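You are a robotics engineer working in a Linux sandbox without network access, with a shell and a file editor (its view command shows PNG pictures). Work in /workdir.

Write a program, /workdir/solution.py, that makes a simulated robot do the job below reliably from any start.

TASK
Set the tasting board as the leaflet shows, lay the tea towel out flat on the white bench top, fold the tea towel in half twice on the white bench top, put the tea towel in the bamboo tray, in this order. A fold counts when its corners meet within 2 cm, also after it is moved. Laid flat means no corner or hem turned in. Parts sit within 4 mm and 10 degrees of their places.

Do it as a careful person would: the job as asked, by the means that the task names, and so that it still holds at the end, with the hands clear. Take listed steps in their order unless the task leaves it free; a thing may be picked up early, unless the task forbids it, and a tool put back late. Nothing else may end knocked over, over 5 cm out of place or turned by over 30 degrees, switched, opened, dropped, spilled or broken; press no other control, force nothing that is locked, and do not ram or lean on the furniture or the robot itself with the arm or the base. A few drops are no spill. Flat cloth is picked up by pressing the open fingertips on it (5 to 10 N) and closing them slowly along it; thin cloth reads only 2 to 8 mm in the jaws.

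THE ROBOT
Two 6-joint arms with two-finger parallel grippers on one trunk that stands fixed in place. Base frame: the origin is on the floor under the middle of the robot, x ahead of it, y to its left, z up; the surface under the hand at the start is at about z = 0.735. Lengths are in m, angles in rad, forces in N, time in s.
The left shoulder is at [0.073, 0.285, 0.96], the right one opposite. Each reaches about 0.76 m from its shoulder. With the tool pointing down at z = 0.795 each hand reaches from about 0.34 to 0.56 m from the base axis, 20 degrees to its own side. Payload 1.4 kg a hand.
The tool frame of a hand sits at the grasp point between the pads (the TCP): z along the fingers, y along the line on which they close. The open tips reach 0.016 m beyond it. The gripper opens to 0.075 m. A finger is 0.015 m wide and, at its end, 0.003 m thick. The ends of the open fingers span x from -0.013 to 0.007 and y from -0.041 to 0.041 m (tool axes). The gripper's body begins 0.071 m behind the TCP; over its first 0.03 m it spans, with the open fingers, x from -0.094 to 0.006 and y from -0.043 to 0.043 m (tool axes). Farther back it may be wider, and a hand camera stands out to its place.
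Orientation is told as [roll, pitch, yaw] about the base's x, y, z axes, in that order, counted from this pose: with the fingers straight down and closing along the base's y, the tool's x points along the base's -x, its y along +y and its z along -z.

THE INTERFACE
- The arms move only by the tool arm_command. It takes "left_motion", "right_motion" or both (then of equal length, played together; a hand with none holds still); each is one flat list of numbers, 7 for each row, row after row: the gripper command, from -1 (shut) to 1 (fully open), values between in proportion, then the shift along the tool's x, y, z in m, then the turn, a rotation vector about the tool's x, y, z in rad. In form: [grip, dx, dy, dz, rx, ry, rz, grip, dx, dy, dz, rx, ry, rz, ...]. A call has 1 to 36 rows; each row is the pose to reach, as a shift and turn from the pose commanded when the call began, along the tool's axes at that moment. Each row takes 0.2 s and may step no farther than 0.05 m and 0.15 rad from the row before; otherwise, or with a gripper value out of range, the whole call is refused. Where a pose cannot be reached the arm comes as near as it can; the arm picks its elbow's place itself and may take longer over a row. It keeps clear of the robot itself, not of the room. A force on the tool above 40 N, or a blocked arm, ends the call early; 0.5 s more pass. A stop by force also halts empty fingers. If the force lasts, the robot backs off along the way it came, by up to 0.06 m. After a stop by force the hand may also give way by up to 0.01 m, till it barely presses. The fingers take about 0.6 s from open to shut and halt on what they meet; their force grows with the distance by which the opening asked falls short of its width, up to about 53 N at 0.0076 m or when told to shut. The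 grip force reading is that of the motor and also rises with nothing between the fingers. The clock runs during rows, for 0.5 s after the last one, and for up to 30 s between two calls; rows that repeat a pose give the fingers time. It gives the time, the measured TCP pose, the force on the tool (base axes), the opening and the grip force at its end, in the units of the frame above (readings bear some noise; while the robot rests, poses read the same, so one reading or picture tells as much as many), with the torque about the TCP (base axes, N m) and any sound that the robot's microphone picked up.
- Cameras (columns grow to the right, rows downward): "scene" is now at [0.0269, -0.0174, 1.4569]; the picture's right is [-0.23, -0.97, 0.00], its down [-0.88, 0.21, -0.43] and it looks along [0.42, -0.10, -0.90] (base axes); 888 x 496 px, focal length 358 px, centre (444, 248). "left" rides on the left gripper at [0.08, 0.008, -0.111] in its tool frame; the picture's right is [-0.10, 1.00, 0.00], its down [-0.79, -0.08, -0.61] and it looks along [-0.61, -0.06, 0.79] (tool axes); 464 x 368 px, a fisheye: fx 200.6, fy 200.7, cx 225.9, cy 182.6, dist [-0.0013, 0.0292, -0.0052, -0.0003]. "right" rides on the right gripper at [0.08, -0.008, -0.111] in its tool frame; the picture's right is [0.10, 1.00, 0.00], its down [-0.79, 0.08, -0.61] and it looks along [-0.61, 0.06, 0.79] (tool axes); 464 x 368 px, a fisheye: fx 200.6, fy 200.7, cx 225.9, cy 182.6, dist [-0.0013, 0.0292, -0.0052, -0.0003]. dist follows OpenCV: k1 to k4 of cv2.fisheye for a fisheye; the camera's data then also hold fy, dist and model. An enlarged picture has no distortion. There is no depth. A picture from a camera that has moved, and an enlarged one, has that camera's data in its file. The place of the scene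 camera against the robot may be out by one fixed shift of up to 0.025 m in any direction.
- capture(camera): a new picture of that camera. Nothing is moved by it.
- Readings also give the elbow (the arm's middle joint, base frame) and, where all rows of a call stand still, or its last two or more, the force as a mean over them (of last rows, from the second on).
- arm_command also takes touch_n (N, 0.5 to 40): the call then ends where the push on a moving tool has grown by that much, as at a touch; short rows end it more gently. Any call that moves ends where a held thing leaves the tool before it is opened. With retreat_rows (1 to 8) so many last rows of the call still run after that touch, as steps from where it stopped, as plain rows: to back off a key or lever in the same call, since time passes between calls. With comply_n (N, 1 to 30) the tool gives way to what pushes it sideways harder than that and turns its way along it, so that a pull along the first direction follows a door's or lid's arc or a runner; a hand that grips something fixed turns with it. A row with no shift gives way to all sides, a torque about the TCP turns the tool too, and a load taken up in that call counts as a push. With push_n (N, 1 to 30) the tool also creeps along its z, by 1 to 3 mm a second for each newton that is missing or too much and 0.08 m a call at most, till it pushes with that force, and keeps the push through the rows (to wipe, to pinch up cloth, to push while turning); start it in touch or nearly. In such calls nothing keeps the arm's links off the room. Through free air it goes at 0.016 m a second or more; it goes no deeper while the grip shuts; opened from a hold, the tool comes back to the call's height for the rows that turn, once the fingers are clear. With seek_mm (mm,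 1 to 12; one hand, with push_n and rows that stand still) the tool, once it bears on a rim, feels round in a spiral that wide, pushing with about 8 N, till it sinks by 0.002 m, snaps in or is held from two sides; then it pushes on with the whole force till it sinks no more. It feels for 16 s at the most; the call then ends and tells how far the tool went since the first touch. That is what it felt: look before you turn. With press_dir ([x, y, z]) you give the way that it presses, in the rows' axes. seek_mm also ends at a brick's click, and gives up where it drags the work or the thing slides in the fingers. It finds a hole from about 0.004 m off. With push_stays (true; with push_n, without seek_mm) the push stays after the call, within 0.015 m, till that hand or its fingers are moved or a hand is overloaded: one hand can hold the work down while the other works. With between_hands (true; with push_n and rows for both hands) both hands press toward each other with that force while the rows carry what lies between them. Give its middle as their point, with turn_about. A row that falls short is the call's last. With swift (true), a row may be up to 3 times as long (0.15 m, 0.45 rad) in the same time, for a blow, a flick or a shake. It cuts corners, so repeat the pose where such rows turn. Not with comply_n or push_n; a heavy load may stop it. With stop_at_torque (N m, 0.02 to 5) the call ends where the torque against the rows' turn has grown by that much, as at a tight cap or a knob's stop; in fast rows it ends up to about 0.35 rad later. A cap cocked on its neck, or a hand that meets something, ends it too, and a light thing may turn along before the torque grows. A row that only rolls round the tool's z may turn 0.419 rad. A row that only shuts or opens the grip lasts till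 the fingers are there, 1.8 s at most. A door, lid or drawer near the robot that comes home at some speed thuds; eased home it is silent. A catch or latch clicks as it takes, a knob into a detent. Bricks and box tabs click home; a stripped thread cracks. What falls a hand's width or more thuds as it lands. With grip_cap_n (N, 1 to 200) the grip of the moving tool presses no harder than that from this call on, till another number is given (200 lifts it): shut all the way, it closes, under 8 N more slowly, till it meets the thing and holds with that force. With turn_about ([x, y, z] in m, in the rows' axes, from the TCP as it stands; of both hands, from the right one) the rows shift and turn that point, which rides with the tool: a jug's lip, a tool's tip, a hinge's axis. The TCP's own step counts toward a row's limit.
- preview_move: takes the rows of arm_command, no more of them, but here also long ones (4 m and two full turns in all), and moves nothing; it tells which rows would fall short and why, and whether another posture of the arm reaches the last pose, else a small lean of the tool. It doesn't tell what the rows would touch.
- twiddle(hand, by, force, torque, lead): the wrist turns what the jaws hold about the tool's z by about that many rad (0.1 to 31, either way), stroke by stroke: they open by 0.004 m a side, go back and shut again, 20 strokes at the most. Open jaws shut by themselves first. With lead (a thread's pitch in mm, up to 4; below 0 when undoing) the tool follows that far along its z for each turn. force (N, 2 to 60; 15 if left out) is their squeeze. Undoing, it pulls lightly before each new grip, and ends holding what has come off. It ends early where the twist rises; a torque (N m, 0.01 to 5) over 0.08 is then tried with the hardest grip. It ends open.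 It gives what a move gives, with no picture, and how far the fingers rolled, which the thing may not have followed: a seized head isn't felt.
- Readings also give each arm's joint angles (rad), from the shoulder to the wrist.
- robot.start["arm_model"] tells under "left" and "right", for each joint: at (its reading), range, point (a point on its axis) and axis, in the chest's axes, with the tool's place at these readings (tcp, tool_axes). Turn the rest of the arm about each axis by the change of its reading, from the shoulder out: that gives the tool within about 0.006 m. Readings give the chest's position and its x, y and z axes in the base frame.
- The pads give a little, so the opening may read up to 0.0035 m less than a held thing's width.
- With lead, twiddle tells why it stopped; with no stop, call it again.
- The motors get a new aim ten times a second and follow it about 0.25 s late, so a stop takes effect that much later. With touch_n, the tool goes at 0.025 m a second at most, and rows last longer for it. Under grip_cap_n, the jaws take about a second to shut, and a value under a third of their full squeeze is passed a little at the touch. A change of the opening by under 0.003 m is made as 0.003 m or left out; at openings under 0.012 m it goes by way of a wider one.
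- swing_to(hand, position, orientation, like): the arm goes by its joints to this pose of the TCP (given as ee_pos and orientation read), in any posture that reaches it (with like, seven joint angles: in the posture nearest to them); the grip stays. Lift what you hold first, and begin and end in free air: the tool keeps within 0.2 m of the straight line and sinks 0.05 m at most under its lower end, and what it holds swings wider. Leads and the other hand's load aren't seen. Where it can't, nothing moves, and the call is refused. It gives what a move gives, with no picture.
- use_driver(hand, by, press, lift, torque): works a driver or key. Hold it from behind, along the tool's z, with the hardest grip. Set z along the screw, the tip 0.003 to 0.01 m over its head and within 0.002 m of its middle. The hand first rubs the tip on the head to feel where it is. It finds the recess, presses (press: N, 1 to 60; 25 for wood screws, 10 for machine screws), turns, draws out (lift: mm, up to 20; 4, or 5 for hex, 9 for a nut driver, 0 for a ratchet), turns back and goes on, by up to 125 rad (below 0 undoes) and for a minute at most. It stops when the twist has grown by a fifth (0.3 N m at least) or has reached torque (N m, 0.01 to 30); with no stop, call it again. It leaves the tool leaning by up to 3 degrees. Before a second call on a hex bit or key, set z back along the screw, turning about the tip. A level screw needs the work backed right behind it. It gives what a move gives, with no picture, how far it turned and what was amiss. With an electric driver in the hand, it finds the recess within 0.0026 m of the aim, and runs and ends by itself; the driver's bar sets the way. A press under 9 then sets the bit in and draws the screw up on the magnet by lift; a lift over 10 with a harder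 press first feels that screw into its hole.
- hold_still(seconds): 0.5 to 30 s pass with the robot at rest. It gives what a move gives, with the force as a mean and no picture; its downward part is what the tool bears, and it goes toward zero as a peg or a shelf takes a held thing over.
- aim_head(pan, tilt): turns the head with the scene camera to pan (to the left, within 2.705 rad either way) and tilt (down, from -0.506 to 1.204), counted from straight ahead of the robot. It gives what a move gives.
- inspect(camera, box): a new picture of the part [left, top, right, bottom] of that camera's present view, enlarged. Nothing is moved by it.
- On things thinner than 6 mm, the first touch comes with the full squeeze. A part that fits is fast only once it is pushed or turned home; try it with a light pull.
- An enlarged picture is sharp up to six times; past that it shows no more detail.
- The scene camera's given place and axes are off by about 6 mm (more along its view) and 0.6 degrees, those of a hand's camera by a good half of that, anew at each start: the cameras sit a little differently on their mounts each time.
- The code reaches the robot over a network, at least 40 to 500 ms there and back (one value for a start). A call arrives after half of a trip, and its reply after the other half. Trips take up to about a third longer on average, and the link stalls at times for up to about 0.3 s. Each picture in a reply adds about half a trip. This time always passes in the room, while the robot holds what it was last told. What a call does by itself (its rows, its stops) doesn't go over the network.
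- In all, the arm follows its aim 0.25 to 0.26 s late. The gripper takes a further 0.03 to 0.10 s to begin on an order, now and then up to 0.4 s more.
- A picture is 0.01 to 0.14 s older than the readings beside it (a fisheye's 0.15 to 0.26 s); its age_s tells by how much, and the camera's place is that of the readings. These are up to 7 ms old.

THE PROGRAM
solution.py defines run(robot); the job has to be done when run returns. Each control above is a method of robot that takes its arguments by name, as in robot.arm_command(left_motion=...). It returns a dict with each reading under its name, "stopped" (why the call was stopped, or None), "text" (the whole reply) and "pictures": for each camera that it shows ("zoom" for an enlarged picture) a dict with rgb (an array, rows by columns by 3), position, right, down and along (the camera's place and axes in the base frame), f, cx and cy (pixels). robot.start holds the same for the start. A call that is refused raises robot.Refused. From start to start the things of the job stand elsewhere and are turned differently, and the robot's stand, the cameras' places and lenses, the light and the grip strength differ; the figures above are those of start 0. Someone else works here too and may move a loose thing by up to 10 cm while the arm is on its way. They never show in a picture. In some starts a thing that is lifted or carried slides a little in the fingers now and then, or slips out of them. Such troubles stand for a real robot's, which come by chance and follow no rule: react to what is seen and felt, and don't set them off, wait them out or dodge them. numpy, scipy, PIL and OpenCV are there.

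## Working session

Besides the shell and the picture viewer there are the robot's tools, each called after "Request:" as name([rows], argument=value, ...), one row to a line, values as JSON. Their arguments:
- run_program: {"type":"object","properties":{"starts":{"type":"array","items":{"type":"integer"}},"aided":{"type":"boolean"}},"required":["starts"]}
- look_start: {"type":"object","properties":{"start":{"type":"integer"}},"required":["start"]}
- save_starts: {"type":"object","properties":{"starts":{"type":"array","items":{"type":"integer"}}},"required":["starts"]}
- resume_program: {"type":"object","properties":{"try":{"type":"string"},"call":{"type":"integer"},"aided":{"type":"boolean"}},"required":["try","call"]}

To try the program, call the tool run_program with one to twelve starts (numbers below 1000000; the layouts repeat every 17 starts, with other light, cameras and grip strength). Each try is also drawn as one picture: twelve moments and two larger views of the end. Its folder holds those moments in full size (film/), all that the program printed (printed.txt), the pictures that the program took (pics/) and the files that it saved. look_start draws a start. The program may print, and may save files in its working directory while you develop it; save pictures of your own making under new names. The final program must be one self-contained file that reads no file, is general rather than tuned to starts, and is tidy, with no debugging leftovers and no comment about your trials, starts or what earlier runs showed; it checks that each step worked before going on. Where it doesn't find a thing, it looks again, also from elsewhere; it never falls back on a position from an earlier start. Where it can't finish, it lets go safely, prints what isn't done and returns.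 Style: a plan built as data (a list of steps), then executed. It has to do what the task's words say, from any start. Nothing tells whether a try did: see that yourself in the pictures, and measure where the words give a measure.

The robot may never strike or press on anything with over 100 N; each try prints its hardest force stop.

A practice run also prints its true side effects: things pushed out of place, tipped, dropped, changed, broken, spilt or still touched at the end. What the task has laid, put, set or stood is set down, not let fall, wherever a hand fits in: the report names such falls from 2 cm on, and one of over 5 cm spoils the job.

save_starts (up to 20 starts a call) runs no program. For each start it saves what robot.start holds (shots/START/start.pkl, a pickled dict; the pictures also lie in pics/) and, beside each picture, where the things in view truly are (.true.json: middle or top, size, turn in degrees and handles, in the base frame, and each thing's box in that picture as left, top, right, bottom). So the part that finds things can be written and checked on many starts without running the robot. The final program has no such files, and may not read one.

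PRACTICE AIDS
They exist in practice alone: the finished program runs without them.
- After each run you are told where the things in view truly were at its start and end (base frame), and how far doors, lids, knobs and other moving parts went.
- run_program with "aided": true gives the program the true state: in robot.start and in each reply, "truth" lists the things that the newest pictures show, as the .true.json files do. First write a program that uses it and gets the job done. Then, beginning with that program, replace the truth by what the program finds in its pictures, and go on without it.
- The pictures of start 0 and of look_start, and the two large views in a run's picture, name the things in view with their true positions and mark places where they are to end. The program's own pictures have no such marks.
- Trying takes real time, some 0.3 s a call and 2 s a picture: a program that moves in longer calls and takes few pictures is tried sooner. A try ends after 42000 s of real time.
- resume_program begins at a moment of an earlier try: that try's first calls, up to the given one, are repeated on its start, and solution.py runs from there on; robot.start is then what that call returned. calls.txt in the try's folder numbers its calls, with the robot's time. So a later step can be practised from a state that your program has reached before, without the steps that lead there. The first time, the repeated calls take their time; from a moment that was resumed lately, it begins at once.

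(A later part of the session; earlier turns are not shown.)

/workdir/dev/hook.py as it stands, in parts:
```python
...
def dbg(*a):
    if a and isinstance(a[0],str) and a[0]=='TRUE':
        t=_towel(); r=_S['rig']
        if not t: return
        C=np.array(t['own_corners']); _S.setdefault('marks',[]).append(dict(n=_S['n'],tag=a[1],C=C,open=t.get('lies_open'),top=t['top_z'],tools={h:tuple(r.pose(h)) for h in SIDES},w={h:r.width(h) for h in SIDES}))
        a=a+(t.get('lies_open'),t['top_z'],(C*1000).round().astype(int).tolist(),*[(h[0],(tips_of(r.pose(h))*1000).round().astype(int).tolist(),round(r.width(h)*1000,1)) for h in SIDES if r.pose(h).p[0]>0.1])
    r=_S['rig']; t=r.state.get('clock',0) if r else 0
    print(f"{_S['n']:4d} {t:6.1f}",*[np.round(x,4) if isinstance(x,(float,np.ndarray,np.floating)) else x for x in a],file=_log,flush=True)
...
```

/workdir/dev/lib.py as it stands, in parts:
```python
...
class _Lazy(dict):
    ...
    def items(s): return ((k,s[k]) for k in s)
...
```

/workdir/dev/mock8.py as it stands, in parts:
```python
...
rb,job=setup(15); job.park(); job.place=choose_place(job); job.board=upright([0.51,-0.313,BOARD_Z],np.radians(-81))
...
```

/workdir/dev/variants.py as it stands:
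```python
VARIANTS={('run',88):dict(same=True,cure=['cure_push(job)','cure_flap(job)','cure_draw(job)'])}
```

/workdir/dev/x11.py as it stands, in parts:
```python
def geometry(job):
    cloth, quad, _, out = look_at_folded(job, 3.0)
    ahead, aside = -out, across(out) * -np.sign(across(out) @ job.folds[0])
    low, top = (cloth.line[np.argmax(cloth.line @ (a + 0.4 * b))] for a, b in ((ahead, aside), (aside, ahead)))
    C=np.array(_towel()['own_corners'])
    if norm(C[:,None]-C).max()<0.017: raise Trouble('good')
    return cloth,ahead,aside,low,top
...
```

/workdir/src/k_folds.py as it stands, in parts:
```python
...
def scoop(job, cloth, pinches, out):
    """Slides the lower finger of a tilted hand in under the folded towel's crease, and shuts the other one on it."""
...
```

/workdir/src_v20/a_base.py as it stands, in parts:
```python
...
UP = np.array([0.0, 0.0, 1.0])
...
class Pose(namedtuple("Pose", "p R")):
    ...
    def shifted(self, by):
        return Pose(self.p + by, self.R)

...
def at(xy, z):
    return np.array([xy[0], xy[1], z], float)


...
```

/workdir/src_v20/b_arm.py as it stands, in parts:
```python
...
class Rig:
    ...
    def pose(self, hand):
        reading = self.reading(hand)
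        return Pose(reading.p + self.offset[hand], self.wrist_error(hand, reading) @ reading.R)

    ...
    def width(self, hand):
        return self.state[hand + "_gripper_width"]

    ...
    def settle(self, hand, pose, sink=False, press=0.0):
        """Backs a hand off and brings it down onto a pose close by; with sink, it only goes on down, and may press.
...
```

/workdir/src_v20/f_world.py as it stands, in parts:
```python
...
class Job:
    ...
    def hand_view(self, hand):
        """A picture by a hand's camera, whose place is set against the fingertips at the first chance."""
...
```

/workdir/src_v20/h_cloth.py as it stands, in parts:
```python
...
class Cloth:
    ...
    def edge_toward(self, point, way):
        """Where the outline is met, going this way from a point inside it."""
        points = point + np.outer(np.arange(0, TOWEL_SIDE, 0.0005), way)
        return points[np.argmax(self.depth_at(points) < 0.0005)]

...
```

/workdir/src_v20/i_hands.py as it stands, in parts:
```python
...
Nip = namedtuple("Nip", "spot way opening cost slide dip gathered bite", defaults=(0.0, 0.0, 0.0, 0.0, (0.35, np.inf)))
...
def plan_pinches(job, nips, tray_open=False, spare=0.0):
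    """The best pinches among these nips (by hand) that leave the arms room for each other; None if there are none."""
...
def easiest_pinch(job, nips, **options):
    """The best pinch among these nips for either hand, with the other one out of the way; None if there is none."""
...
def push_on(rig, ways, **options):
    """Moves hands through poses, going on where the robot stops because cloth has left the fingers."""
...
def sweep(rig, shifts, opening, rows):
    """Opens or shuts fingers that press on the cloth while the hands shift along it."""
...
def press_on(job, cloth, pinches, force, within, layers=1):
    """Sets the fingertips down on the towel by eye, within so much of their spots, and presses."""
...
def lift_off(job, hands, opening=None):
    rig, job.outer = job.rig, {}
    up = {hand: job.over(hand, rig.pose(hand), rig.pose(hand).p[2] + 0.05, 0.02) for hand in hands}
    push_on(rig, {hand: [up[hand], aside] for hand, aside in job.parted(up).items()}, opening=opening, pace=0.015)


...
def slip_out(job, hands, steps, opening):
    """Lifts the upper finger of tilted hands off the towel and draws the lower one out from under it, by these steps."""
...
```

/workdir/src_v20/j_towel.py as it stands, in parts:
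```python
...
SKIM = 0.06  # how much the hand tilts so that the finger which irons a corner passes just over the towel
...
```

```bash
cd /workdir; cat src/j_towel.py
```

```text
# ---------------------------------------------------------------- laying the towel out flat

INSET = 0.011  # how far inside the towel's edge the fingertips stand
CORNER_OPENINGS, HEM_OPENING = (0.041, 0.048), 0.043
CORNER_DIP, HEM_DIP = 0.015, 0.025  # how much the hand tilts so that the finger which gathers the cloth bears on it
STRIP = 0.024  # how far from the hem the outer fingers stand when the towel is taken by it
SWEEP = 0.07  # the pace at which a hanging hem meets the bench, so that it bends away behind even if it is curled
SKIM = 0.06  # how much the hand tilts so that the finger which irons a corner passes just over the towel
ARCH_SPANS, ARCH = (0.024, 0.031, 0.038, 0.045), 0.0055  # the openings from which the fingers arch a corner, and by how much
RIDGE = 0.004  # how much more a hem may fall short once it has been pulled out as far as it goes
HIGHEST_TIPS = np.array([0.012, 0.018, 0.018, 0.012])  # a near corner that stands higher would hook under in the fold
SPLAY = 0.028  # how far the fingers go inward as they come down on a raised hem
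DRAW_ON = 0.015  # how far the towel is drawn on as it is let go
LEAST_APART = 0.16  # how far the hands keep apart while the towel hangs from them
FAR_SIDE, NEAR_SIDE = 1, 3


def look_at_towel(job, layers=1):
    view = job.survey()
    points = cloth_points(view, job.bench)
    close = job.rig.zoom("scene", view, np.concatenate([points + 0.03 * way for way in (*np.eye(3), *-np.eye(3))]))
    dbg("TRUE", "look")
    return Cloth(close, points, BENCH_Z + 0.001 * layers)


def border_of(corners):
    return np.concatenate([np.linspace(a, b, 6, endpoint=False) for a, b in zip(corners, np.roll(corners, -1, 0))])


def choose_place(job):
    """The pose for the flat towel that has the most room round it and its corners in easy reach."""
    room, half = Room(job.blocks()), TOWEL_SIDE / 2
    rim = border_of(SQUARE * half)
    run_up = np.linspace([half + 0.07, -half], [half + 0.07, half], 6)

    def cost(place):
        border, corners = place(lifted(rim, 0.0)), place(lifted(SQUARE * half, 0.0))
        reach = norm((corners - [shoulder(hand) for hand in ("right", "right", "left", "left")])[:, :2])
        shortfalls = [0.08 - room.distance(border).min(), 0.04 - room.distance(place(lifted(run_up, 0.0))).min(),
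                      0.06 + beyond_edge(job.bench, BENCH_HALF, corners).max(), 0.3 - corners[:, 0].min(),
                      reach.max() - 0.52, 0.1 * abs(place.yaw)]
        return np.maximum(shortfalls, 0) ** 2 @ [1.5, 0.5, 2, 1, 1, 1]

    best = min((upright([x, y, BENCH_Z], yaw) for x in np.arange(0.36, 0.52, 0.01) for y in np.arange(-0.2, 0.4, 0.015)
                for yaw in np.arange(-4, 5) * 0.1), key=cost)
    if room.distance(best(lifted(rim, 0.0))).min() < 0:
        raise Undone("there is no room for the flat towel where both hands reach it")
    return best


def corner_nips(cloth, opening, point, along_edge, along_side):
    """The nips with the outer finger in a corner, from the directions of the edge to be held and of the other one."""
    outer, nips, side = cloth.inset(point, INSET), [], np.sign(cross(along_edge, along_side))
    for angle in np.arange(-1, 8) * np.pi / 12 + 0.05:
        inward = heading(bearing(along_edge) + side * angle)
        if cloth.depth_at(outer + np.outer([0.5, 1], opening * inward)).min() > 0.6 * INSET:
            nips.append(Nip(outer + opening / 2 * inward, -inward, opening, 0.9 * abs(angle - np.pi / 4),
                            opening / 2, CORNER_DIP))
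    return nips


def on_creases(job, cloth, *corners):
    """On how many of the towel's likely creases these corners lie together."""
    return sum(min((corner.point - cloth.middle) @ way for corner in corners) > 0.02
               for way, area in job.creases if cloth.area < area)


def pair_worth(job, cloth, a, b):
    """How likely two corners, b next along the outline from a, are the ends of one hem."""
    apart = norm(a.point - b.point)
    length = min(apart / TOWEL_SIDE, 1.0) if apart < 1.12 * TOWEL_SIDE else 0.3
    trust = (a.trust + 0.1) * (b.trust + 0.1) * 0.1 ** on_creases(job, cloth, a, b)
    return trust * length / (1 + min(cloth.bow(a, b) / 0.04, 1.5))


def choose_corners(job, cloth, opening, doubt):
    """Pinches at the two corners that promise to open the towel most; None if no two are in reach.

    Doubt mixes the choice up."""
    corners = [corner._replace(trust=corner.trust * math.exp(doubt * job.chance.normal())) for corner in cloth.corners()]
    pairs = sorted(itertools.permutations(corners, 2), key=lambda pair: -pair_worth(job, cloth, *pair))
    best = (0.0, None)
    for a, b in pairs[:14]:
        worth = pair_worth(job, cloth, a, b)
        if worth < best[0]:
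            break
        nips = [corner_nips(cloth, opening, a.point, a.ahead, a.back), corner_nips(cloth, opening, b.point, b.back, b.ahead)]
        for hands, edge in ((("left", "right"), a.point - b.point), (("right", "left"), b.point - a.point)):
            turn = abs(wrap(bearing(edge) - np.pi / 2))
            pinches = plan_pinches(job, dict(zip(hands, nips))) if turn < 1.75 else None
            merit = worth * np.clip(ease_of(pinches) + 0.5 - 0.25 * turn, 0.05, 1.0)
            if pinches and merit > best[0] and can_pinch(job, pinches):
                best = (merit, pinches)
    dbg("pair", best[0], *best[2:], *[(h, p.nip.spot.round(3).tolist(), round(tool_yaw(p.tool), 2), round(p.ease, 2)) for h, p in (best[1] or {}).items()])
    return best[1]


def shake_out(job, cloth, layers):
    """Lifts the towel with one hand, by a loose corner if it can, and trails it down across its place."""
    place, room, opening = job.place, Room(job.blocks(tray_open=True)), max(CORNER_OPENINGS)
    nips = [nip._replace(cost=nip.cost + 0.5 * (1 - corner.trust) + 0.6 * on_creases(job, cloth, corner))
            for corner in cloth.corners() for nip in corner_nips(cloth, opening, corner.point, corner.ahead, corner.back)]
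    nips += [Nip(cloth.core(0.04), heading(angle), opening, 1.5, opening / 2, CORNER_DIP)
             for angle in np.arange(4) * np.pi / 4]
    pinches = easiest_pinch(job, nips, tray_open=True)
    if not pinches:
        raise Trouble("no hand reaches the towel")
    pinch(job, cloth, pinches, 7.0, 0.005, layers)
    job.creases, job.mended = [], {}
    (hand, (_, nip, tool)), = pinches.items()
    way, out = job.outer[hand] * place.R[:2, 1], facing_out(hand, nip.spot)
    turn, top = wrap(tool_yaw(tool) - out) + wrap(out - place.yaw), place.p[:2] - 0.14 * way
    steps = [(nip.spot + share * (top - nip.spot), rise, (1 - share) * turn)
             for share, rise in ((0.0, 0.1), (0.15, 0.25), (0.55, 0.36), (1.0, 0.38))]
    steps += [(top + by * way, rise, 0.0) for by, rise in ((0.14, 0.19), (0.24, 0.05), (0.27, 0.02))]
    haul(job, {hand: [holding_at(job, room, hand, at(point, BENCH_Z + rise), tool_axes(place.yaw + angle, 0.1))[1]
                      for point, rise, angle in steps]})
    dbg("TRUE", "laid")
    smooth_out(job, [hand], opening, DRAW_ON * way)


def held_edge(points):
    """The middle between the hands' points, and the way from the right one to the left one."""
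    return (points["left"] + points["right"]) / 2, (points["left"] - points["right"])[:2]


def side_by_side(job, middles, edge, axes):
    """Ways for the hands that hold the ends of an edge; they turn toward parallel where they would come too close."""
    room, ways = Room(job.blocks(tray_open=True)), {hand: [] for hand in SIDES}
    toe = {hand: wrap(bearing(R[:, 1]) - bearing(edge)) for hand, R in axes.items()}
    for middle in middles:
        trials = ({hand: holding_at(job, room, hand, middle + side / 2 * at(edge, 0),
                                    rot(-UP * share * toe[hand]) @ axes[hand])[1]
                   for hand, side in SIDES.items()} for share in np.arange(7) * 0.25)
        tried = []
        for poses in trials:
            tried.append((job.rig.gap(poses, HOLDING_BALLS), poses))
            if tried[-1][0] > 0.028:
                break
        for hand, pose in max(tried, key=lambda trial: trial[0])[1].items():
            ways[hand].append(pose)
    return ways


def lift_by_edge(job, pinches, high, turn):
    """Lifts the held edge till its middle is at a point, turning it on the way; gives the hands' axes there."""
    middle, edge = held_edge({hand: tips_of(job.rig.pose(hand)) for hand in SIDES})
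    ways = {hand: [] for hand in SIDES}
    for share, rise in ((0.05, 0.25), (0.25, 0.6), (0.6, 0.9), (1.0, 1.0)):
        spin, point = rot(UP * turn * share), middle + (high - middle) * [share, share, rise]
        apart = max(norm(edge), min(norm(edge) + 0.12 * rise, LEAST_APART))
        step = side_by_side(job, [point], spin @ at(apart * unit(edge), 0),
                            {hand: spin @ pinches[hand].tool.R for hand in SIDES})
        ways = {hand: way + step[hand] for hand, way in ways.items()}
    haul(job, ways)
    return {hand: way[-1].R for hand, way in ways.items()}


def hang_up(job, cloth, pinches):
    """Lifts the towel by two corners and stretches it between them over its place.

    Gives the turn that this took, and how far the hands are apart."""
    rig, place = job.rig, job.place
    pinch(job, cloth, pinches, 7.0, 0.005)
    job.creases, job.mended = [], {}
    _, edge = held_edge({hand: tips_of(rig.pose(hand)) for hand in SIDES})
    turn, high = wrap(bearing(place.R[:, 1]) - bearing(edge)), at(place.p, BENCH_Z + 1.08 * TOWEL_SIDE)
    axes, apart = lift_by_edge(job, pinches, high, turn), max(norm(edge), LEAST_APART)
    for wanted in np.arange(apart + 0.012, 1.4 * TOWEL_SIDE, 0.02):
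        haul(job, side_by_side(job, [high], wanted * place.R[:, 1], axes), pace=0.01)
        apart = norm(tips_of(rig.pose("left")) - tips_of(rig.pose("right")))
        if wanted - apart > 0.012:
            break
    dbg("TRUE", "hung", apart)
    return turn, max(apart - 0.003, LEAST_APART)


def trail_down(job, pinches, turn, apart, goal, way, length):
    """Lays the hanging towel down, going this way, till the fingertips are at a goal with so much of it behind them."""
    room, end = Room(job.blocks()), goal[2] - BENCH_Z
    axes = {hand: rot(UP * turn) @ tool_axes(tool_yaw(pinches[hand].tool), 0.1) for hand in SIDES}
    for run_up in length + np.arange(0.065, 0.01, -0.01):
        steps = ((run_up, length + 0.035), (run_up - 0.1, length - 0.035), (0.45 * length + 0.01, 0.45 * length + 0.01),
                 (0.04, end + 0.015), (0.0, end))
        ways = side_by_side(job, [at(goal - back * way, BENCH_Z + rise) for back, rise in steps],
                            apart * job.place.R[:, 1], axes)
        if min(room.gap(poses[0], HOLDING_BALLS) for poses in ways.values()) > 0.012:
            break
    haul(job, {hand: poses[:1] for hand, poses in ways.items()}, pace=0.02)
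    job.rig.grip(SIDES, 0.0, rows=5)
    dbg("TRUE", "ready", [job.rig.pose(h).R[:, 2].round(2).tolist() for h in SIDES])
    haul(job, {hand: poses[1:] for hand, poses in ways.items()}, pace=[SWEEP, 0.045, 0.035, 0.02], turn=0.25)
    dbg("TRUE", "laid")


def lay_out(job, cloth, pinches, inset):
    """Lifts the towel by two corners, so far inside them, and lays it down again with the same face up."""
    middle, edge = held_edge({hand: each.nip.spot for hand, each in pinches.items()})
    way, opening = job.place.R[:, 0] * np.sign(cross(edge, cloth.middle - middle)), pinches["left"].nip.opening
    turn, apart = hang_up(job, cloth, pinches)
    outward = np.mean([rot(UP * turn) @ at(each.nip.way, 0) for each in pinches.values()], 0)
    length = TOWEL_SIDE - inset - opening * np.clip(outward @ way, 0, 1)
    goal = job.place.p + (length - TOWEL_SIDE / 2 - DRAW_ON) * way + (inset + 0.004 + BACK) * UP
    trail_down(job, pinches, turn, apart, goal, way, length)
    smooth_out(job, SIDES, opening, DRAW_ON * way[:2])
    job.creases = [(way[:2], 1.15 * cloth.area)]


def hem_pinches(job, cloth, square):
    """Pinches at both ends of the near hem that close across it, and how far the outer fingers are from it."""
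    middles, hem = middles_of(square), unit(square[3] - square[0])
    out = unit(middles[NEAR_SIDE] - middles[FAR_SIDE])
    for inset in (STRIP, STRIP + 0.014):
        spot = cloth.edge_toward(square.mean(0), out) - (inset + HEM_OPENING / 2) * out
        reach = {hand: min(norm(cloth.edge_toward(finger, side * hem) - finger)
                           for finger in spot + np.outer([-0.5, 0.5], HEM_OPENING * out)) for hand, side in SIDES.items()}
        nips = {hand: [Nip(spot + (reach[hand] - by) * side * hem, out, HEM_OPENING, 15 * (by - INSET),
                           HEM_OPENING / 2, HEM_DIP)
                       for by in (INSET, INSET + 0.015)] for hand, side in SIDES.items()}
        pinches = checked_pinches(job, nips) if min(reach.values()) > 0.11 else None
        if pinches:
            return pinches, inset
    return None, None


def turn_over(job, cloth, pinches, inset):
    """Lifts the towel by its near hem and lays it down the other way up, so that what was tucked under lies on top."""
    way, length = job.place.R[:, 0], TOWEL_SIDE - inset - HEM_OPENING
    near = job.place(lifted(SQUARE[[0, 3]] * TOWEL_SIDE / 2, 0.0))
    closer = np.clip(min(-0.01 - beyond_edge(job.bench, BENCH_HALF, near).max(), near[:, 0].min() - 0.255), 0, 0.06)
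    goal = job.place.p + (length - TOWEL_SIDE / 2 - closer) * way + 0.009 * UP
    trail_down(job, pinches, *hang_up(job, cloth, pinches), goal, way, length)
    release(job, {hand: 0.02 * way for hand in SIDES}, 0.02)
    job.turned_over = True


def iron(job, cloth, gap, layers=1):
    """Takes the curl out of a corner.

    One finger pins the towel while the other strokes out over the corner, in steps; at each it arches the cloth a little."""
    wide, narrow, pin = 0.07, 0.013, max(0.06, 2.2 * gap.cut + 0.02)
    pinches = easiest_pinch(job, [Nip(gap.point - (pin - wide / 2) * way, way, wide, abs(angle), (wide - narrow) / 2, -SKIM)
                                  for angle in (-0.4, -0.2, 0.0, 0.2, 0.4) for way in [heading(bearing(gap.way) + angle)]])
    for hand, (ease, nip, tool) in (pinches or {}).items():
        start = nip._replace(spot=nip.spot - nip.slide * nip.way, opening=narrow)
        press_on(job, cloth, {hand: Pinch(ease, start, when_shut(nip, tool))}, 7.0, 0.003, layers)
        stroked = max(0.018, pin - wide)
        foot = stroked + ARCH_SPANS[0]
        stances = [(-SKIM, pin, pin - narrow), (-SKIM, pin, stroked), (SKIM, foot, stroked), (0.0, foot, stroked + ARCH)]
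        for span in ARCH_SPANS[1:]:
            stances += [(-1.5 * SKIM, foot, foot - span), (0.0, foot, foot - span + ARCH)]
        walk_fingers(job, hand, rot(at(SKIM * across(nip.way), 0)) @ tool.R, gap.point, nip.way, stances)
        lift_off(job, [hand])


def pull_hem(job, cloth, gap):
    """Pins the towel with one hand; the other comes down on a raised hem with an inward stroke that splays it, and pulls."""
    rig, out, hem = job.rig, at(gap.way, 0), across(gap.way)
    crest = job.scene.on_level(job.scene.project(at(gap.point - gap.size * gap.way, BENCH_Z)), BENCH_Z + 0.012)[:2]
    half = ((gap.point - crest) @ gap.way + SPLAY - 0.012) / 2
    pull = [Nip(crest + (half - SPLAY) * gap.way, hem, FULL_OPENING)]
    pin = [Nip(gap.point - 0.26 * gap.way + aside * hem, heading(bearing(hem) + angle), FULL_OPENING,
               0.2 * abs(angle) + 4 * abs(aside))
           for aside in np.arange(-3, 4) * 0.03 for angle in (-0.6, 0.0, 0.6)
           if abs((gap.point - cloth.middle) @ hem + aside) < 0.1]
    puller = max(SIDES, key=lambda hand: ease_of(plan_pinches(job, {hand: pull, OTHER[hand]: pin}, spare=half)))
    pinches = checked_pinches(job, {puller: pull, OTHER[puller]: pin}, spare=half)
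    if not pinches:
        return
    down = {hand: each.tool.shifted(-half * out * (hand == puller)) for hand, each in pinches.items()}
    come_over(job, cloth, pinches)
    for hand in SIDES:
        above = down[hand].shifted(0.021 * UP + SPLAY * out * (hand == puller))
        push_on(rig, {hand: [above]}, pace=0.012)
        sight_close(job, hand, cloth, pinches[hand].nip.spot, 0.002)
        rig.settle(hand, above)
    dbg("TRUE", "above", puller, (rig.pose(puller).p - down[puller].p) * 1e3)
    push_on(rig, {hand: [pose] for hand, pose in down.items()}, pace=0.004, then_press=7.0)
    dbg("TRUE", "splayed", (rig.pose(puller).p - down[puller].p) * 1e3)
    push_on(rig, {puller: [rig.pose(puller).shifted(free_stroke(job, puller, 2 * half * gap.way, FULL_OPENING))]},
            pace=0.005, press=7.0)
    dbg("TRUE", "pulled", (rig.pose(puller).p - down[puller].p) * 1e3, 2e3 * half, [rig.state[h + "_contact_force"] for h in SIDES])
    lift_off(job, SIDES)


def flaws_among(gaps, leeway):
    """By the number of a gap that tells of a corner or a hem that is turned in: how large the flaw is."""
    corners = {number: gap.cut for number, gap in enumerate(gaps[:4])
               if gap.cut > 0.0085 + leeway / 4 or gap.size > 0.02 + leeway}
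    return corners | {number: gap.size for number, gap in enumerate(gaps) if number >= 4 and gap.size > 0.01 + leeway}


def corner_heights(job, cloth, square):
    """How high the hands' cameras show the corners' tips to stand."""
    pinches = checked_pinches(job, crease_nips(FIRST_FOLD, middles_of(square)[[0, 2]]))
    if not pinches:
        return np.zeros(4)
    come_over(job, cloth, pinches)
    right, left = job.hand_view("right"), job.hand_view("left")
    dbg("HEIGHTS", 1e3 * np.array([cloth.tip_height(corner, view) for corner, view in zip(square, (right, right, left, left))]), square.round(3).tolist())
    return np.array([cloth.tip_height(corner, view) for corner, view in zip(square, (right, right, left, left))])


def mend(job, cloth, gaps, flaws, tries):
    """Pulls out a hem or irons a corner, so many times or while that gains; False if there is nothing to try."""
    for number, size in sorted(flaws.items(), key=lambda flaw: (flaw[0] < 4, -flaw[1])):
        before = job.mended.setdefault(number, [])
        if 0.008 < size < 0.042 and (len(before) < tries or size < min(before) - 0.004):
            before.append(size)
            dbg("MEND", number, size)
            (iron if number < 4 else pull_hem)(job, cloth, gaps[number])
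            return True
    return False


def lay_anew(job, cloth, square):
    """Lifts the towel and lays it down again: by a hem if its square is known, else by two corners, else by one."""
    on_tray = job.tray and np.mean(beyond_edge(job.tray, TRAY_HALF, lifted(cloth.line, BENCH_Z)) < 0) > 0.4
    setbacks = 6 if on_tray or len(job.creases) > 1 else job.setbacks % 7
    job.lays, job.setbacks = job.lays + 1, job.setbacks + 1
    pinches, inset = hem_pinches(job, cloth, square) if square is not None and setbacks < 3 else (None, None)
    if pinches:
        dbg("LAY", "lay_out" if job.turned_over else "turn_over", inset)
        (lay_out if job.turned_over else turn_over)(job, cloth, pinches, inset)
    elif setbacks < 6 and (pinches := choose_corners(job, cloth, CORNER_OPENINGS[job.lays % 2], 0.1 * min(job.lays - 1, 4))):
        dbg("LAY", "lay_out", INSET)
        lay_out(job, cloth, pinches, INSET)
    else:
        dbg("LAY", "shake", on_tray)
        shake_out(job, cloth, 8 if on_tray else 2)
    job.setbacks = 0


def spread(job):
    """Lays the towel out flat: by two corners till it is open, then by a hem, over and back, till nothing is turned in."""
    for hand in SIDES:
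        tune(job, hand)
    job.creases, job.folds = [(way, 0.75 * TOWEL_SIDE ** 2) for way in job.folds] or job.creases, []
    while job.has_time():
        cloth, job.place, turned = look_at_towel(job), choose_place(job), job.turned_over
        if cloth.area < (0.65 if turned else 0.8) * TOWEL_SIDE ** 2:
            lay_anew(job, cloth, None)
            continue
        square, leeway = cloth.square(job.place.yaw, FAR_SIDE if turned else None), min(0.0002 * job.lays, 0.004)
        gaps = cloth.gaps(square)
        dbg("GAPS", turned, *[f"{g.size * 1e3:.0f}/{g.cut * 1e3:.0f}" for g in gaps[:4]], *["|" + ",".join(f"{g.size * 1e3:.0f}" for g in gaps[k:k + 3]) for k in (4, 7, 10, 13)], cloth.area / TOWEL_SIDE ** 2)
        flaws = {number: size for number, size in flaws_among(gaps, leeway).items() if number in (0, 3) or not turned}
        worst = max(gap.size for gap in gaps)
        if (worst < 0.05 or turned) and mend(job, cloth, gaps, flaws, 1):
            continue
        if not turned and not flaws_among(gaps, leeway + RIDGE):
            heights = corner_heights(job, cloth, square)
            if mend(job, cloth, gaps, {number: height for number, height in enumerate(heights) if height > 0.009}, 2):
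                continue
            if (heights < HIGHEST_TIPS + leeway).all():
                job.creases, job.lays, job.curled_end = [], 0, 1.0 if heights[1] > heights[2] else -1.0
                return
        lay_anew(job, cloth, square if worst < (0.11 if turned else 0.06) else None)
    raise Undone("the towel doesn't come out flat")


def pull_square(job):
    """Pulls the flat towel out along its shorter diagonal, since wrinkles across that would skew the folds."""
    rig, cloth = job.rig, look_at_towel(job)
    tips = np.array([gap.point for gap in cloth.gaps(cloth.square(job.place.yaw))[:4]])
    lengths = norm(tips[2:] - tips[:2])
    right, left = tips[np.argmin(lengths)::2]
    outward = {"left": unit(left - right), "right": unit(right - left)}
    nips = {hand: [Nip(tip - inset * way, heading(bearing(way) + angle), HEM_OPENING,
                       10 * inset + 0.2 * abs(math.cos(angle)))
                   for inset in (0.045, 0.07) for angle in np.arange(4) * np.pi / 4]
            for (hand, way), tip in zip(outward.items(), (left, right))}
    pinches = checked_pinches(job, nips) if np.ptp(lengths) > 0.008 else None
    dbg("DIAGONALS", lengths, bool(pinches))
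    if pinches:
        press_on(job, cloth, pinches, 7.0, 0.008)
        push_on(rig, {hand: [rig.pose(hand).shifted(free_stroke(job, hand, 0.025 * way, HEM_OPENING))]
                      for hand, way in outward.items()}, pace=0.005, press=7.0)
        dbg("TRUE", "stretched")
        lift_off(job, SIDES)


def put_cloth_down(job, hands):
    """Lowers whatever these hands still hold of the towel onto the bench, and lets it go."""
    rig = job.rig
    holding = [hand for hand in hands if rig.width(hand) > 0.35 * LAYER and rig.pose(hand).p[2] > BENCH_Z + 0.05]
    if len(holding) == 1:
        empty = OTHER[holding[0]]
        rig.grip([empty], 0.036)
        job.park([empty])
    if holding:
        tips = {hand: tips_of(rig.pose(hand)) for hand in holding}
        middle = sum(tips.values()) / len(tips)
        over = at(job.place.p + 0.05 * job.place.R[:, 0], max(middle[2], BENCH_Z + 0.1))
        down = at(job.place.p - 0.07 * job.place.R[:, 0], BENCH_Z + 0.02)
        points = {hand: [p + at(tip - middle, 0) for p in (over, (over + down) / 2, down)] for hand, tip in tips.items()}
        push_on(rig, along(job, points, {hand: tool_axes(tool_yaw(rig.pose(hand)), 0.1) for hand in holding}))
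    holding = holding or hands
    if all(hand in job.outer and rig.pose(hand).p[2] < BENCH_Z + 0.06 for hand in holding):
        smooth_out(job, holding, HEM_OPENING, np.zeros(2))
    else:
        release(job, {hand: np.zeros(2) for hand in holding}, 0.036)
```

```bash
cd /workdir/dev; cat >> x11.py <<'E'
def cure_drag(job):
    cloth,ahead,aside,low,top=geometry(job); rig=job.rig
    spot=cloth.edge_toward(top-0.016*ahead-0.03*aside,aside)-0.006*aside
    nips=[Nip(spot+(o/2+0.0015)*aside,aside,o,0.0,dip=-SKIM) for o in (0.04,)]
    (hand,each),=easiest_pinch(job,nips).items(); dbg('DRAG',hand,spot,low,top,each.ease)
    press_on(job,cloth,{hand:each},5.0,0.002)
    goal=rig.pose(hand).p[:2]+((low-top)@ahead)*ahead-0.003*aside
    for _ in range(5):
        left=goal-rig.pose(hand).p[:2]
        if left@ahead>0.002: sweep(rig,{hand:left},0.04,5); dbg('TRUE','dragged',left)
    lift_off(job,[hand])
def cure_scoop(job):
    cloth,ahead,aside,low,top=geometry(job); rig=job.rig; hand='left' if aside[1]>0 else 'right'
    edge=cloth.edge_toward(top-0.016*ahead-0.03*aside,aside)
    pinches=plan_pinches(job,{hand:[Nip(edge-0.012*aside,aside,0.03)]}); out=at(aside,0); dbg('SCOOP',hand,edge,low,top)
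    scoop(job,cloth,pinches,out); dbg('width',rig.width(hand))
    shift=at(low-top,0); now=rig.pose(hand)
    push_on(rig,{hand:[now.shifted(0.015*UP)]},pace=0.005); dbg('TRUE','raised')
    push_on(rig,{hand:[now.shifted(0.015*UP+shift)]},pace=0.005); dbg('TRUE','moved')
    rig.settle(hand,now.shifted(0.008*UP+shift)); dbg('TRUE','lowered'); job.hand_view(hand)
    slip_out(job,pinches,[0.025*out+0.003*UP],0.024)
E
echo "VARIANTS={('run',89):dict(same=True,cure=['cure_drag(job)','cure_scoop(job)'])}" > variants.py
python3 build.py x10.py x11.py; cat mock9.py; sed -n 1,200p ../src/b_arm.py | grep -n -A28 "def lead"
```

```text
3334 lines
exec(open('mock8.py').read().split('po=lib')[0])
lib._towel=lambda:dict(own_corners=np.eye(3)); exec(open('x11.py').read(),lib.__dict__)
for f in (lib.cure_push,lib.cure_flap,lib.cure_draw): job.park(); trial(f.__name__,rb,f,job); print(rb.rows)
168:    def lead(self, hand):
169-        return joints_for(hand, self.aim[hand]) - joints_for(hand, self.reading(hand))
170-
171-    def view(self, camera, picture, white=None):
172-        view = View(picture, white, self.camera_shift[camera])
173-        if camera in SIDES:
174-            view.pose = self.pose(camera) @ self.reading(camera).inverse() @ view.pose
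175-        return view
176-
177-    def look(self, camera):
178-        if camera in SIDES:
179-            self.call("hold_still", seconds=0.5)
180-        return self.view(camera, self.call("capture", camera=camera)["pictures"][camera])
181-
182-    def zoom(self, camera, view, points):
183-        reply = self.call("inspect", camera=camera, box=view.box_round(points))
184-        return self.view(camera, reply["pictures"]["zoom"], view.white)
185-
186-    def shift_camera(self, camera, views, by):
187-        """Corrects a camera's given place, for these views and from now on."""
188-        self.camera_shift[camera] = self.camera_shift[camera] + views[0].pose.R.T @ by
189-        for view in views:
190-            view.pose = view.pose.shifted(by)
191-
192-    def register(self, hand, views, seen, known):
193-        """Corrects a hand's pose and its camera's views so that a thing seen by it is where it is known to be."""
194-        change = known @ seen.inverse()
195-        tool, reading = change @ self.pose(hand), self.reading(hand)
196-        self.offset[hand] = tool.p - reading.p
```

```bash
cd /workdir/dev; sed -i 's/(lib.cure_push,lib.cure_flap,lib.cure_draw)/(lib.cure_drag,lib.cure_scoop)/' mock9.py; timeout 100 python3 mock9.py 2>&1 | tail -20 | cut -c1-200
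```

```text
cure_drag 48
cure_scoop 97
```

Request:
resume_program(try="072_start270", call=641, aided=true)

```text
start 270: the program ran to its end; ended at 954 s after 90 calls; force stops 0; side effects: none; picture: runs/089_start270/film.png
truly, at the start (base frame, m): tasting board middle [0.502, -0.309, 0.743], turned -81.0 degrees; clay teapot middle [0.351, -0.274, 0.759], turned -94.0 degrees; teapot lid middle [0.484, -0.516, 0.748], turned 110.0 degrees; tasting cup middle [0.357, -0.09, 0.752], turned 56.0 degrees; tasting cup middle [0.262, -0.293, 0.752], turned -41.0 degrees; tasting cup middle [0.343, -0.388, 0.752], turned -80.0 degrees; tea towel middle [0.411, 0.036, 0.751], its own corners [[0.429, 0.148, 0.737], [0.376, 0.063, 0.736], [0.457, -0.059, 0.736], [0.489, 0.076, 0.742]], 25% lying open; white bench top top [0.57, -0.01, 0.735], turned -90.0 degrees; bamboo tray top [0.41, 0.325, 0.739], turned -90.0 degrees; bamboo tray middle [0.41, 0.325, 0.746], turned -90.0 degrees; leaflet middle [0.754, -0.287, 0.868], turned -89.0 degrees
truly, at the end (base frame, m): tasting board middle [0.502, -0.309, 0.743], turned -81.0 degrees; clay teapot middle [0.537, -0.305, 0.769], turned -81.0 degrees; teapot lid middle [0.537, -0.302, 0.799], turned 130.0 degrees; tasting cup middle [0.471, -0.38, 0.762], turned -15.0 degrees; tasting cup middle [0.462, -0.313, 0.762], turned 169.0 degrees; tasting cup middle [0.452, -0.249, 0.762], turned -32.0 degrees; tea towel middle [0.393, -0.053, 0.739], its own corners [[0.458, -0.132, 0.736], [0.473, -0.105, 0.74], [0.471, -0.104, 0.738], [0.465, -0.109, 0.738]], 28% lying open; white bench top top [0.57, -0.01, 0.735], turned -90.0 degrees; bamboo tray top [0.41, 0.325, 0.739], turned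 -90.0 degrees
shut 35,34,33,49 w4.5,3.8 z2.1
laid 0,2 -3,6 -3,8 15,-15 z 3,4,5,3 => 30
 look 40,-76 -3,7 -2,8 13,-17 z 3,4,5,5 => 30
 pressed 40,-78 -2,7 -2,9 13,-17 z 3,4,5,1 => 31
 dragged 37,-71 -3,7 -2,9 12,-12 z 3,3,5,1 => 27
 dragged 31,-60 -3,7 -2,8 19,-10 z 3,3,4,1 => 29
trouble the fingers didn't get round the folded towel
 look 32,-59 -3,6 -4,7 19,-12 z 3,3,5,1 => 31
 down 32,-59 -3,6 -4,7 19,-12 z 3,3,5,1 => 31
 round 32,-59 -3,6 -4,7 19,-12 z 3,3,5,1 => 31
 round 32,-59 -3,6 -4,7 19,-12 z 3,3,5,1 => 31
 round 31,-60 -4,7 -4,7 13,-12 z 3,5,7,1 => 28
 shut 31,-59 -3,7 -2,8 18,-10 z 3,3,5,2 => 28
end 32,-58 -4,6 -2,8 21,-10 z 3,3,5,1 => 31
real 207 clock 952.7 calls 89
```

```bash
cd /workdir/dev; cat skew4.py; timeout 60 python3 skew4.py 2>&1 | tail -50 | cut -c1-200; cat knock3.py; cat ../src/h_cloth.py | sed -n '/def top_layer/,$p'
```

```text
from skew import *
R=[]
for name,q in folds(sys.argv[1:]):
    C=q['pressed']['C']; T={h:np.array(q['pressed']['tools'][h][0]) for h in('left','right')}
    hem=min(T,key=lambda h:n(T[h][:2]-C.mean(0)[:2])); cr='left' if hem=='right' else 'right'
    def frame(m):
        u=np.array(m['tools'][hem][0])-np.array(m['tools'][cr][0]); u[2]=0; u/=n(u); v=np.array([u[1],-u[0],0]); return np.array([u,v*np.sign(v[0]),[0,0,1]])
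    F=frame(q['pressed']); o=np.argsort(C@F[1]); near,far=o[:2],o[2:]
    L=q['look']['C']@frame(q['laid']).T*1e3
    far=far[np.argsort(-L[far,1])]
    oi=far[1]; near=near if (near[0]-oi)%2==1 else near[::-1]
    order=[*near,*far]; s=''
    for tag in('gathered','shut'): s+=' | '+tag[0]+''.join('%4.0f'%x for x in np.abs((q[tag]['C']-C)[order]@F[1]*1e3))
    z=q['hung']['C'][order,2]*1e3; s+=' | hung'+''.join('%4.0f'%x for x in z-z[1])
    for tag in ('laid','look'):
        E=(q[tag]['C']@frame(q['laid']).T*1e3)[order]; E-=E[0]
        s+=' | '+tag[:2]+' '+' '.join('%3.0f,%3.0f'%tuple(e[:2]) for e in E[1:])
    R.append((n(E[:,None]-E,axis=2).max(),f"{name[:3]} {name[-3:]} {q['gathered']['n']:5d} {q['look']['n']:5d} {hem[0]} w {q['shut']['w'][hem]*1e3:.1f} {q['shut']['w'][cr]*1e3:.1f} top {(q['gathered']['top']-.735)*1e3:.0f} {(q['shut']['top']-.735)*1e3:.0f} {(q['look']['top']-.735)*1e3:2.0f}"+s))
for d,s in sorted(R): print('%3.0f'%d,s)
from knock2 import *
import knock
for run in map(int,sys.argv[1:]):
    rb,job=setup(run%17); job.park(); job.place=place=choose_place(job)
    for n,T in cases(run):
        p=pinches_of(T); mid,edge=held_edge({h:e.nip.spot for h,e in p.items()})
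        if norm(edge)>0.175: continue
        c=cloth_at(run,n)
        if c.area>0.42*TOWEL_SIDE**2 and c.area/np.prod(sides_of(c.box())[:2])>0.88: continue
        p={h:e._replace(nip=e.nip._replace(way=e.nip.way*np.sign(e.nip.way@(e.nip.spot-c.middle)))) for h,e in p.items()}
        def fake(job,c,p,*a): put(rb,job,p); job.outer={h:np.sign(e.tool.R[:2,1]@e.nip.way) for h,e in p.items()}
        def hang(job,c,p):
            fake(job,c,p); turn=wrap(bearing(place.R[:,1])-bearing(edge)); lift_by_edge(job,p,at(place.p,BENCH_Z+1.08*TOWEL_SIDE),turn); return turn,max(norm(edge),0.16)
        lib.hang_up=hang; rb.gap=1; rb.worst=9; rb.clear=1
        turn=wrap(bearing(place.R[:,1])-bearing(edge))
        try: lay_out(job,c,p,INSET); job.park(); r=''
        except Trouble as x: r=str(x)
        print(run,n,'apart %.0f turn %.2f'%(1e3*norm(edge),turn),[round(tool_yaw(p[h].tool)+turn,2) for h in SIDES],'gap %.0f'%(rb.gap*1e3),rb.gwhere[1],'slack %.2f'%rb.worst,rb.swhere[-1],r)
    def top_layer(self):
        """The places that the topmost layer covers: the largest part that no hem or shadow runs through."""
        slope = ndimage.gaussian_gradient_magnitude(self.shade, 0.8)
        even = self.mask & (slope < max(3 * np.median(slope[self.mask]), 0.025))
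        return self.chart.points[blobs(opened(even, 4), 1)[0]][:, :2]

    def tips_apart(self, corner):
        """How far apart the tips of the layers lie that show near a corner of the folded towel."""
        top, tips = self.top_layer(), self.line[self.turns(3, 5)]
        topmost = top[np.argmin(norm(top - corner))] + 0.004 * unit(corner - self.middle)
        tips = np.array([*tips[norm(tips - corner) < 0.045], topmost])
        return max(norm(tips[:, None] - tips).max(), 0.8 * self.misses([corner])[0])

    def tip_height(self, corner, view):
        """How far a corner's tip stands off the bench, by where a picture from elsewhere shows it."""
        places, eyes = self.chart.points[..., :2], np.array([self.eye, view.pose.p])
        near = norm(places - corner) < 0.05
        seen = [places[mask & near] for mask in (self.mask, opened(self.chart.draw(view, is_cloth(view)) > 0.5, 1))]
        if min(map(len, seen)) < 300:
            return 0.0
        tips = np.array([each[np.argmax(each @ (corner - self.middle))] for each in seen])
        parallax = np.subtract(*(tips - eyes[:, :2]) / (eyes[:, 2:] - BENCH_Z))
        return np.subtract(*tips) @ parallax / max(parallax @ parallax, 0.3)

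    def shortfalls(self, points):
        """How far points lie outside the outline."""
        return self.misses(points) * (self.depth_at(np.asarray(points)) < 0.0005)

    def misses(self, points):
        """How far points lie from the outline."""
        return norm(np.asarray(points)[:, None] - self.line).min(1)


def sides_of(polygon):
    return norm(np.roll(polygon, -1, 0) - polygon)


def middles_of(polygon):
    return (polygon + np.roll(polygon, -1, 0)) / 2


def insets(polygon, points):
    """How far points lie inside each side of a counterclockwise polygon."""
    return cross(unit(np.roll(polygon, -1, 0) - polygon)[:, None], points - polygon[:, None])
```

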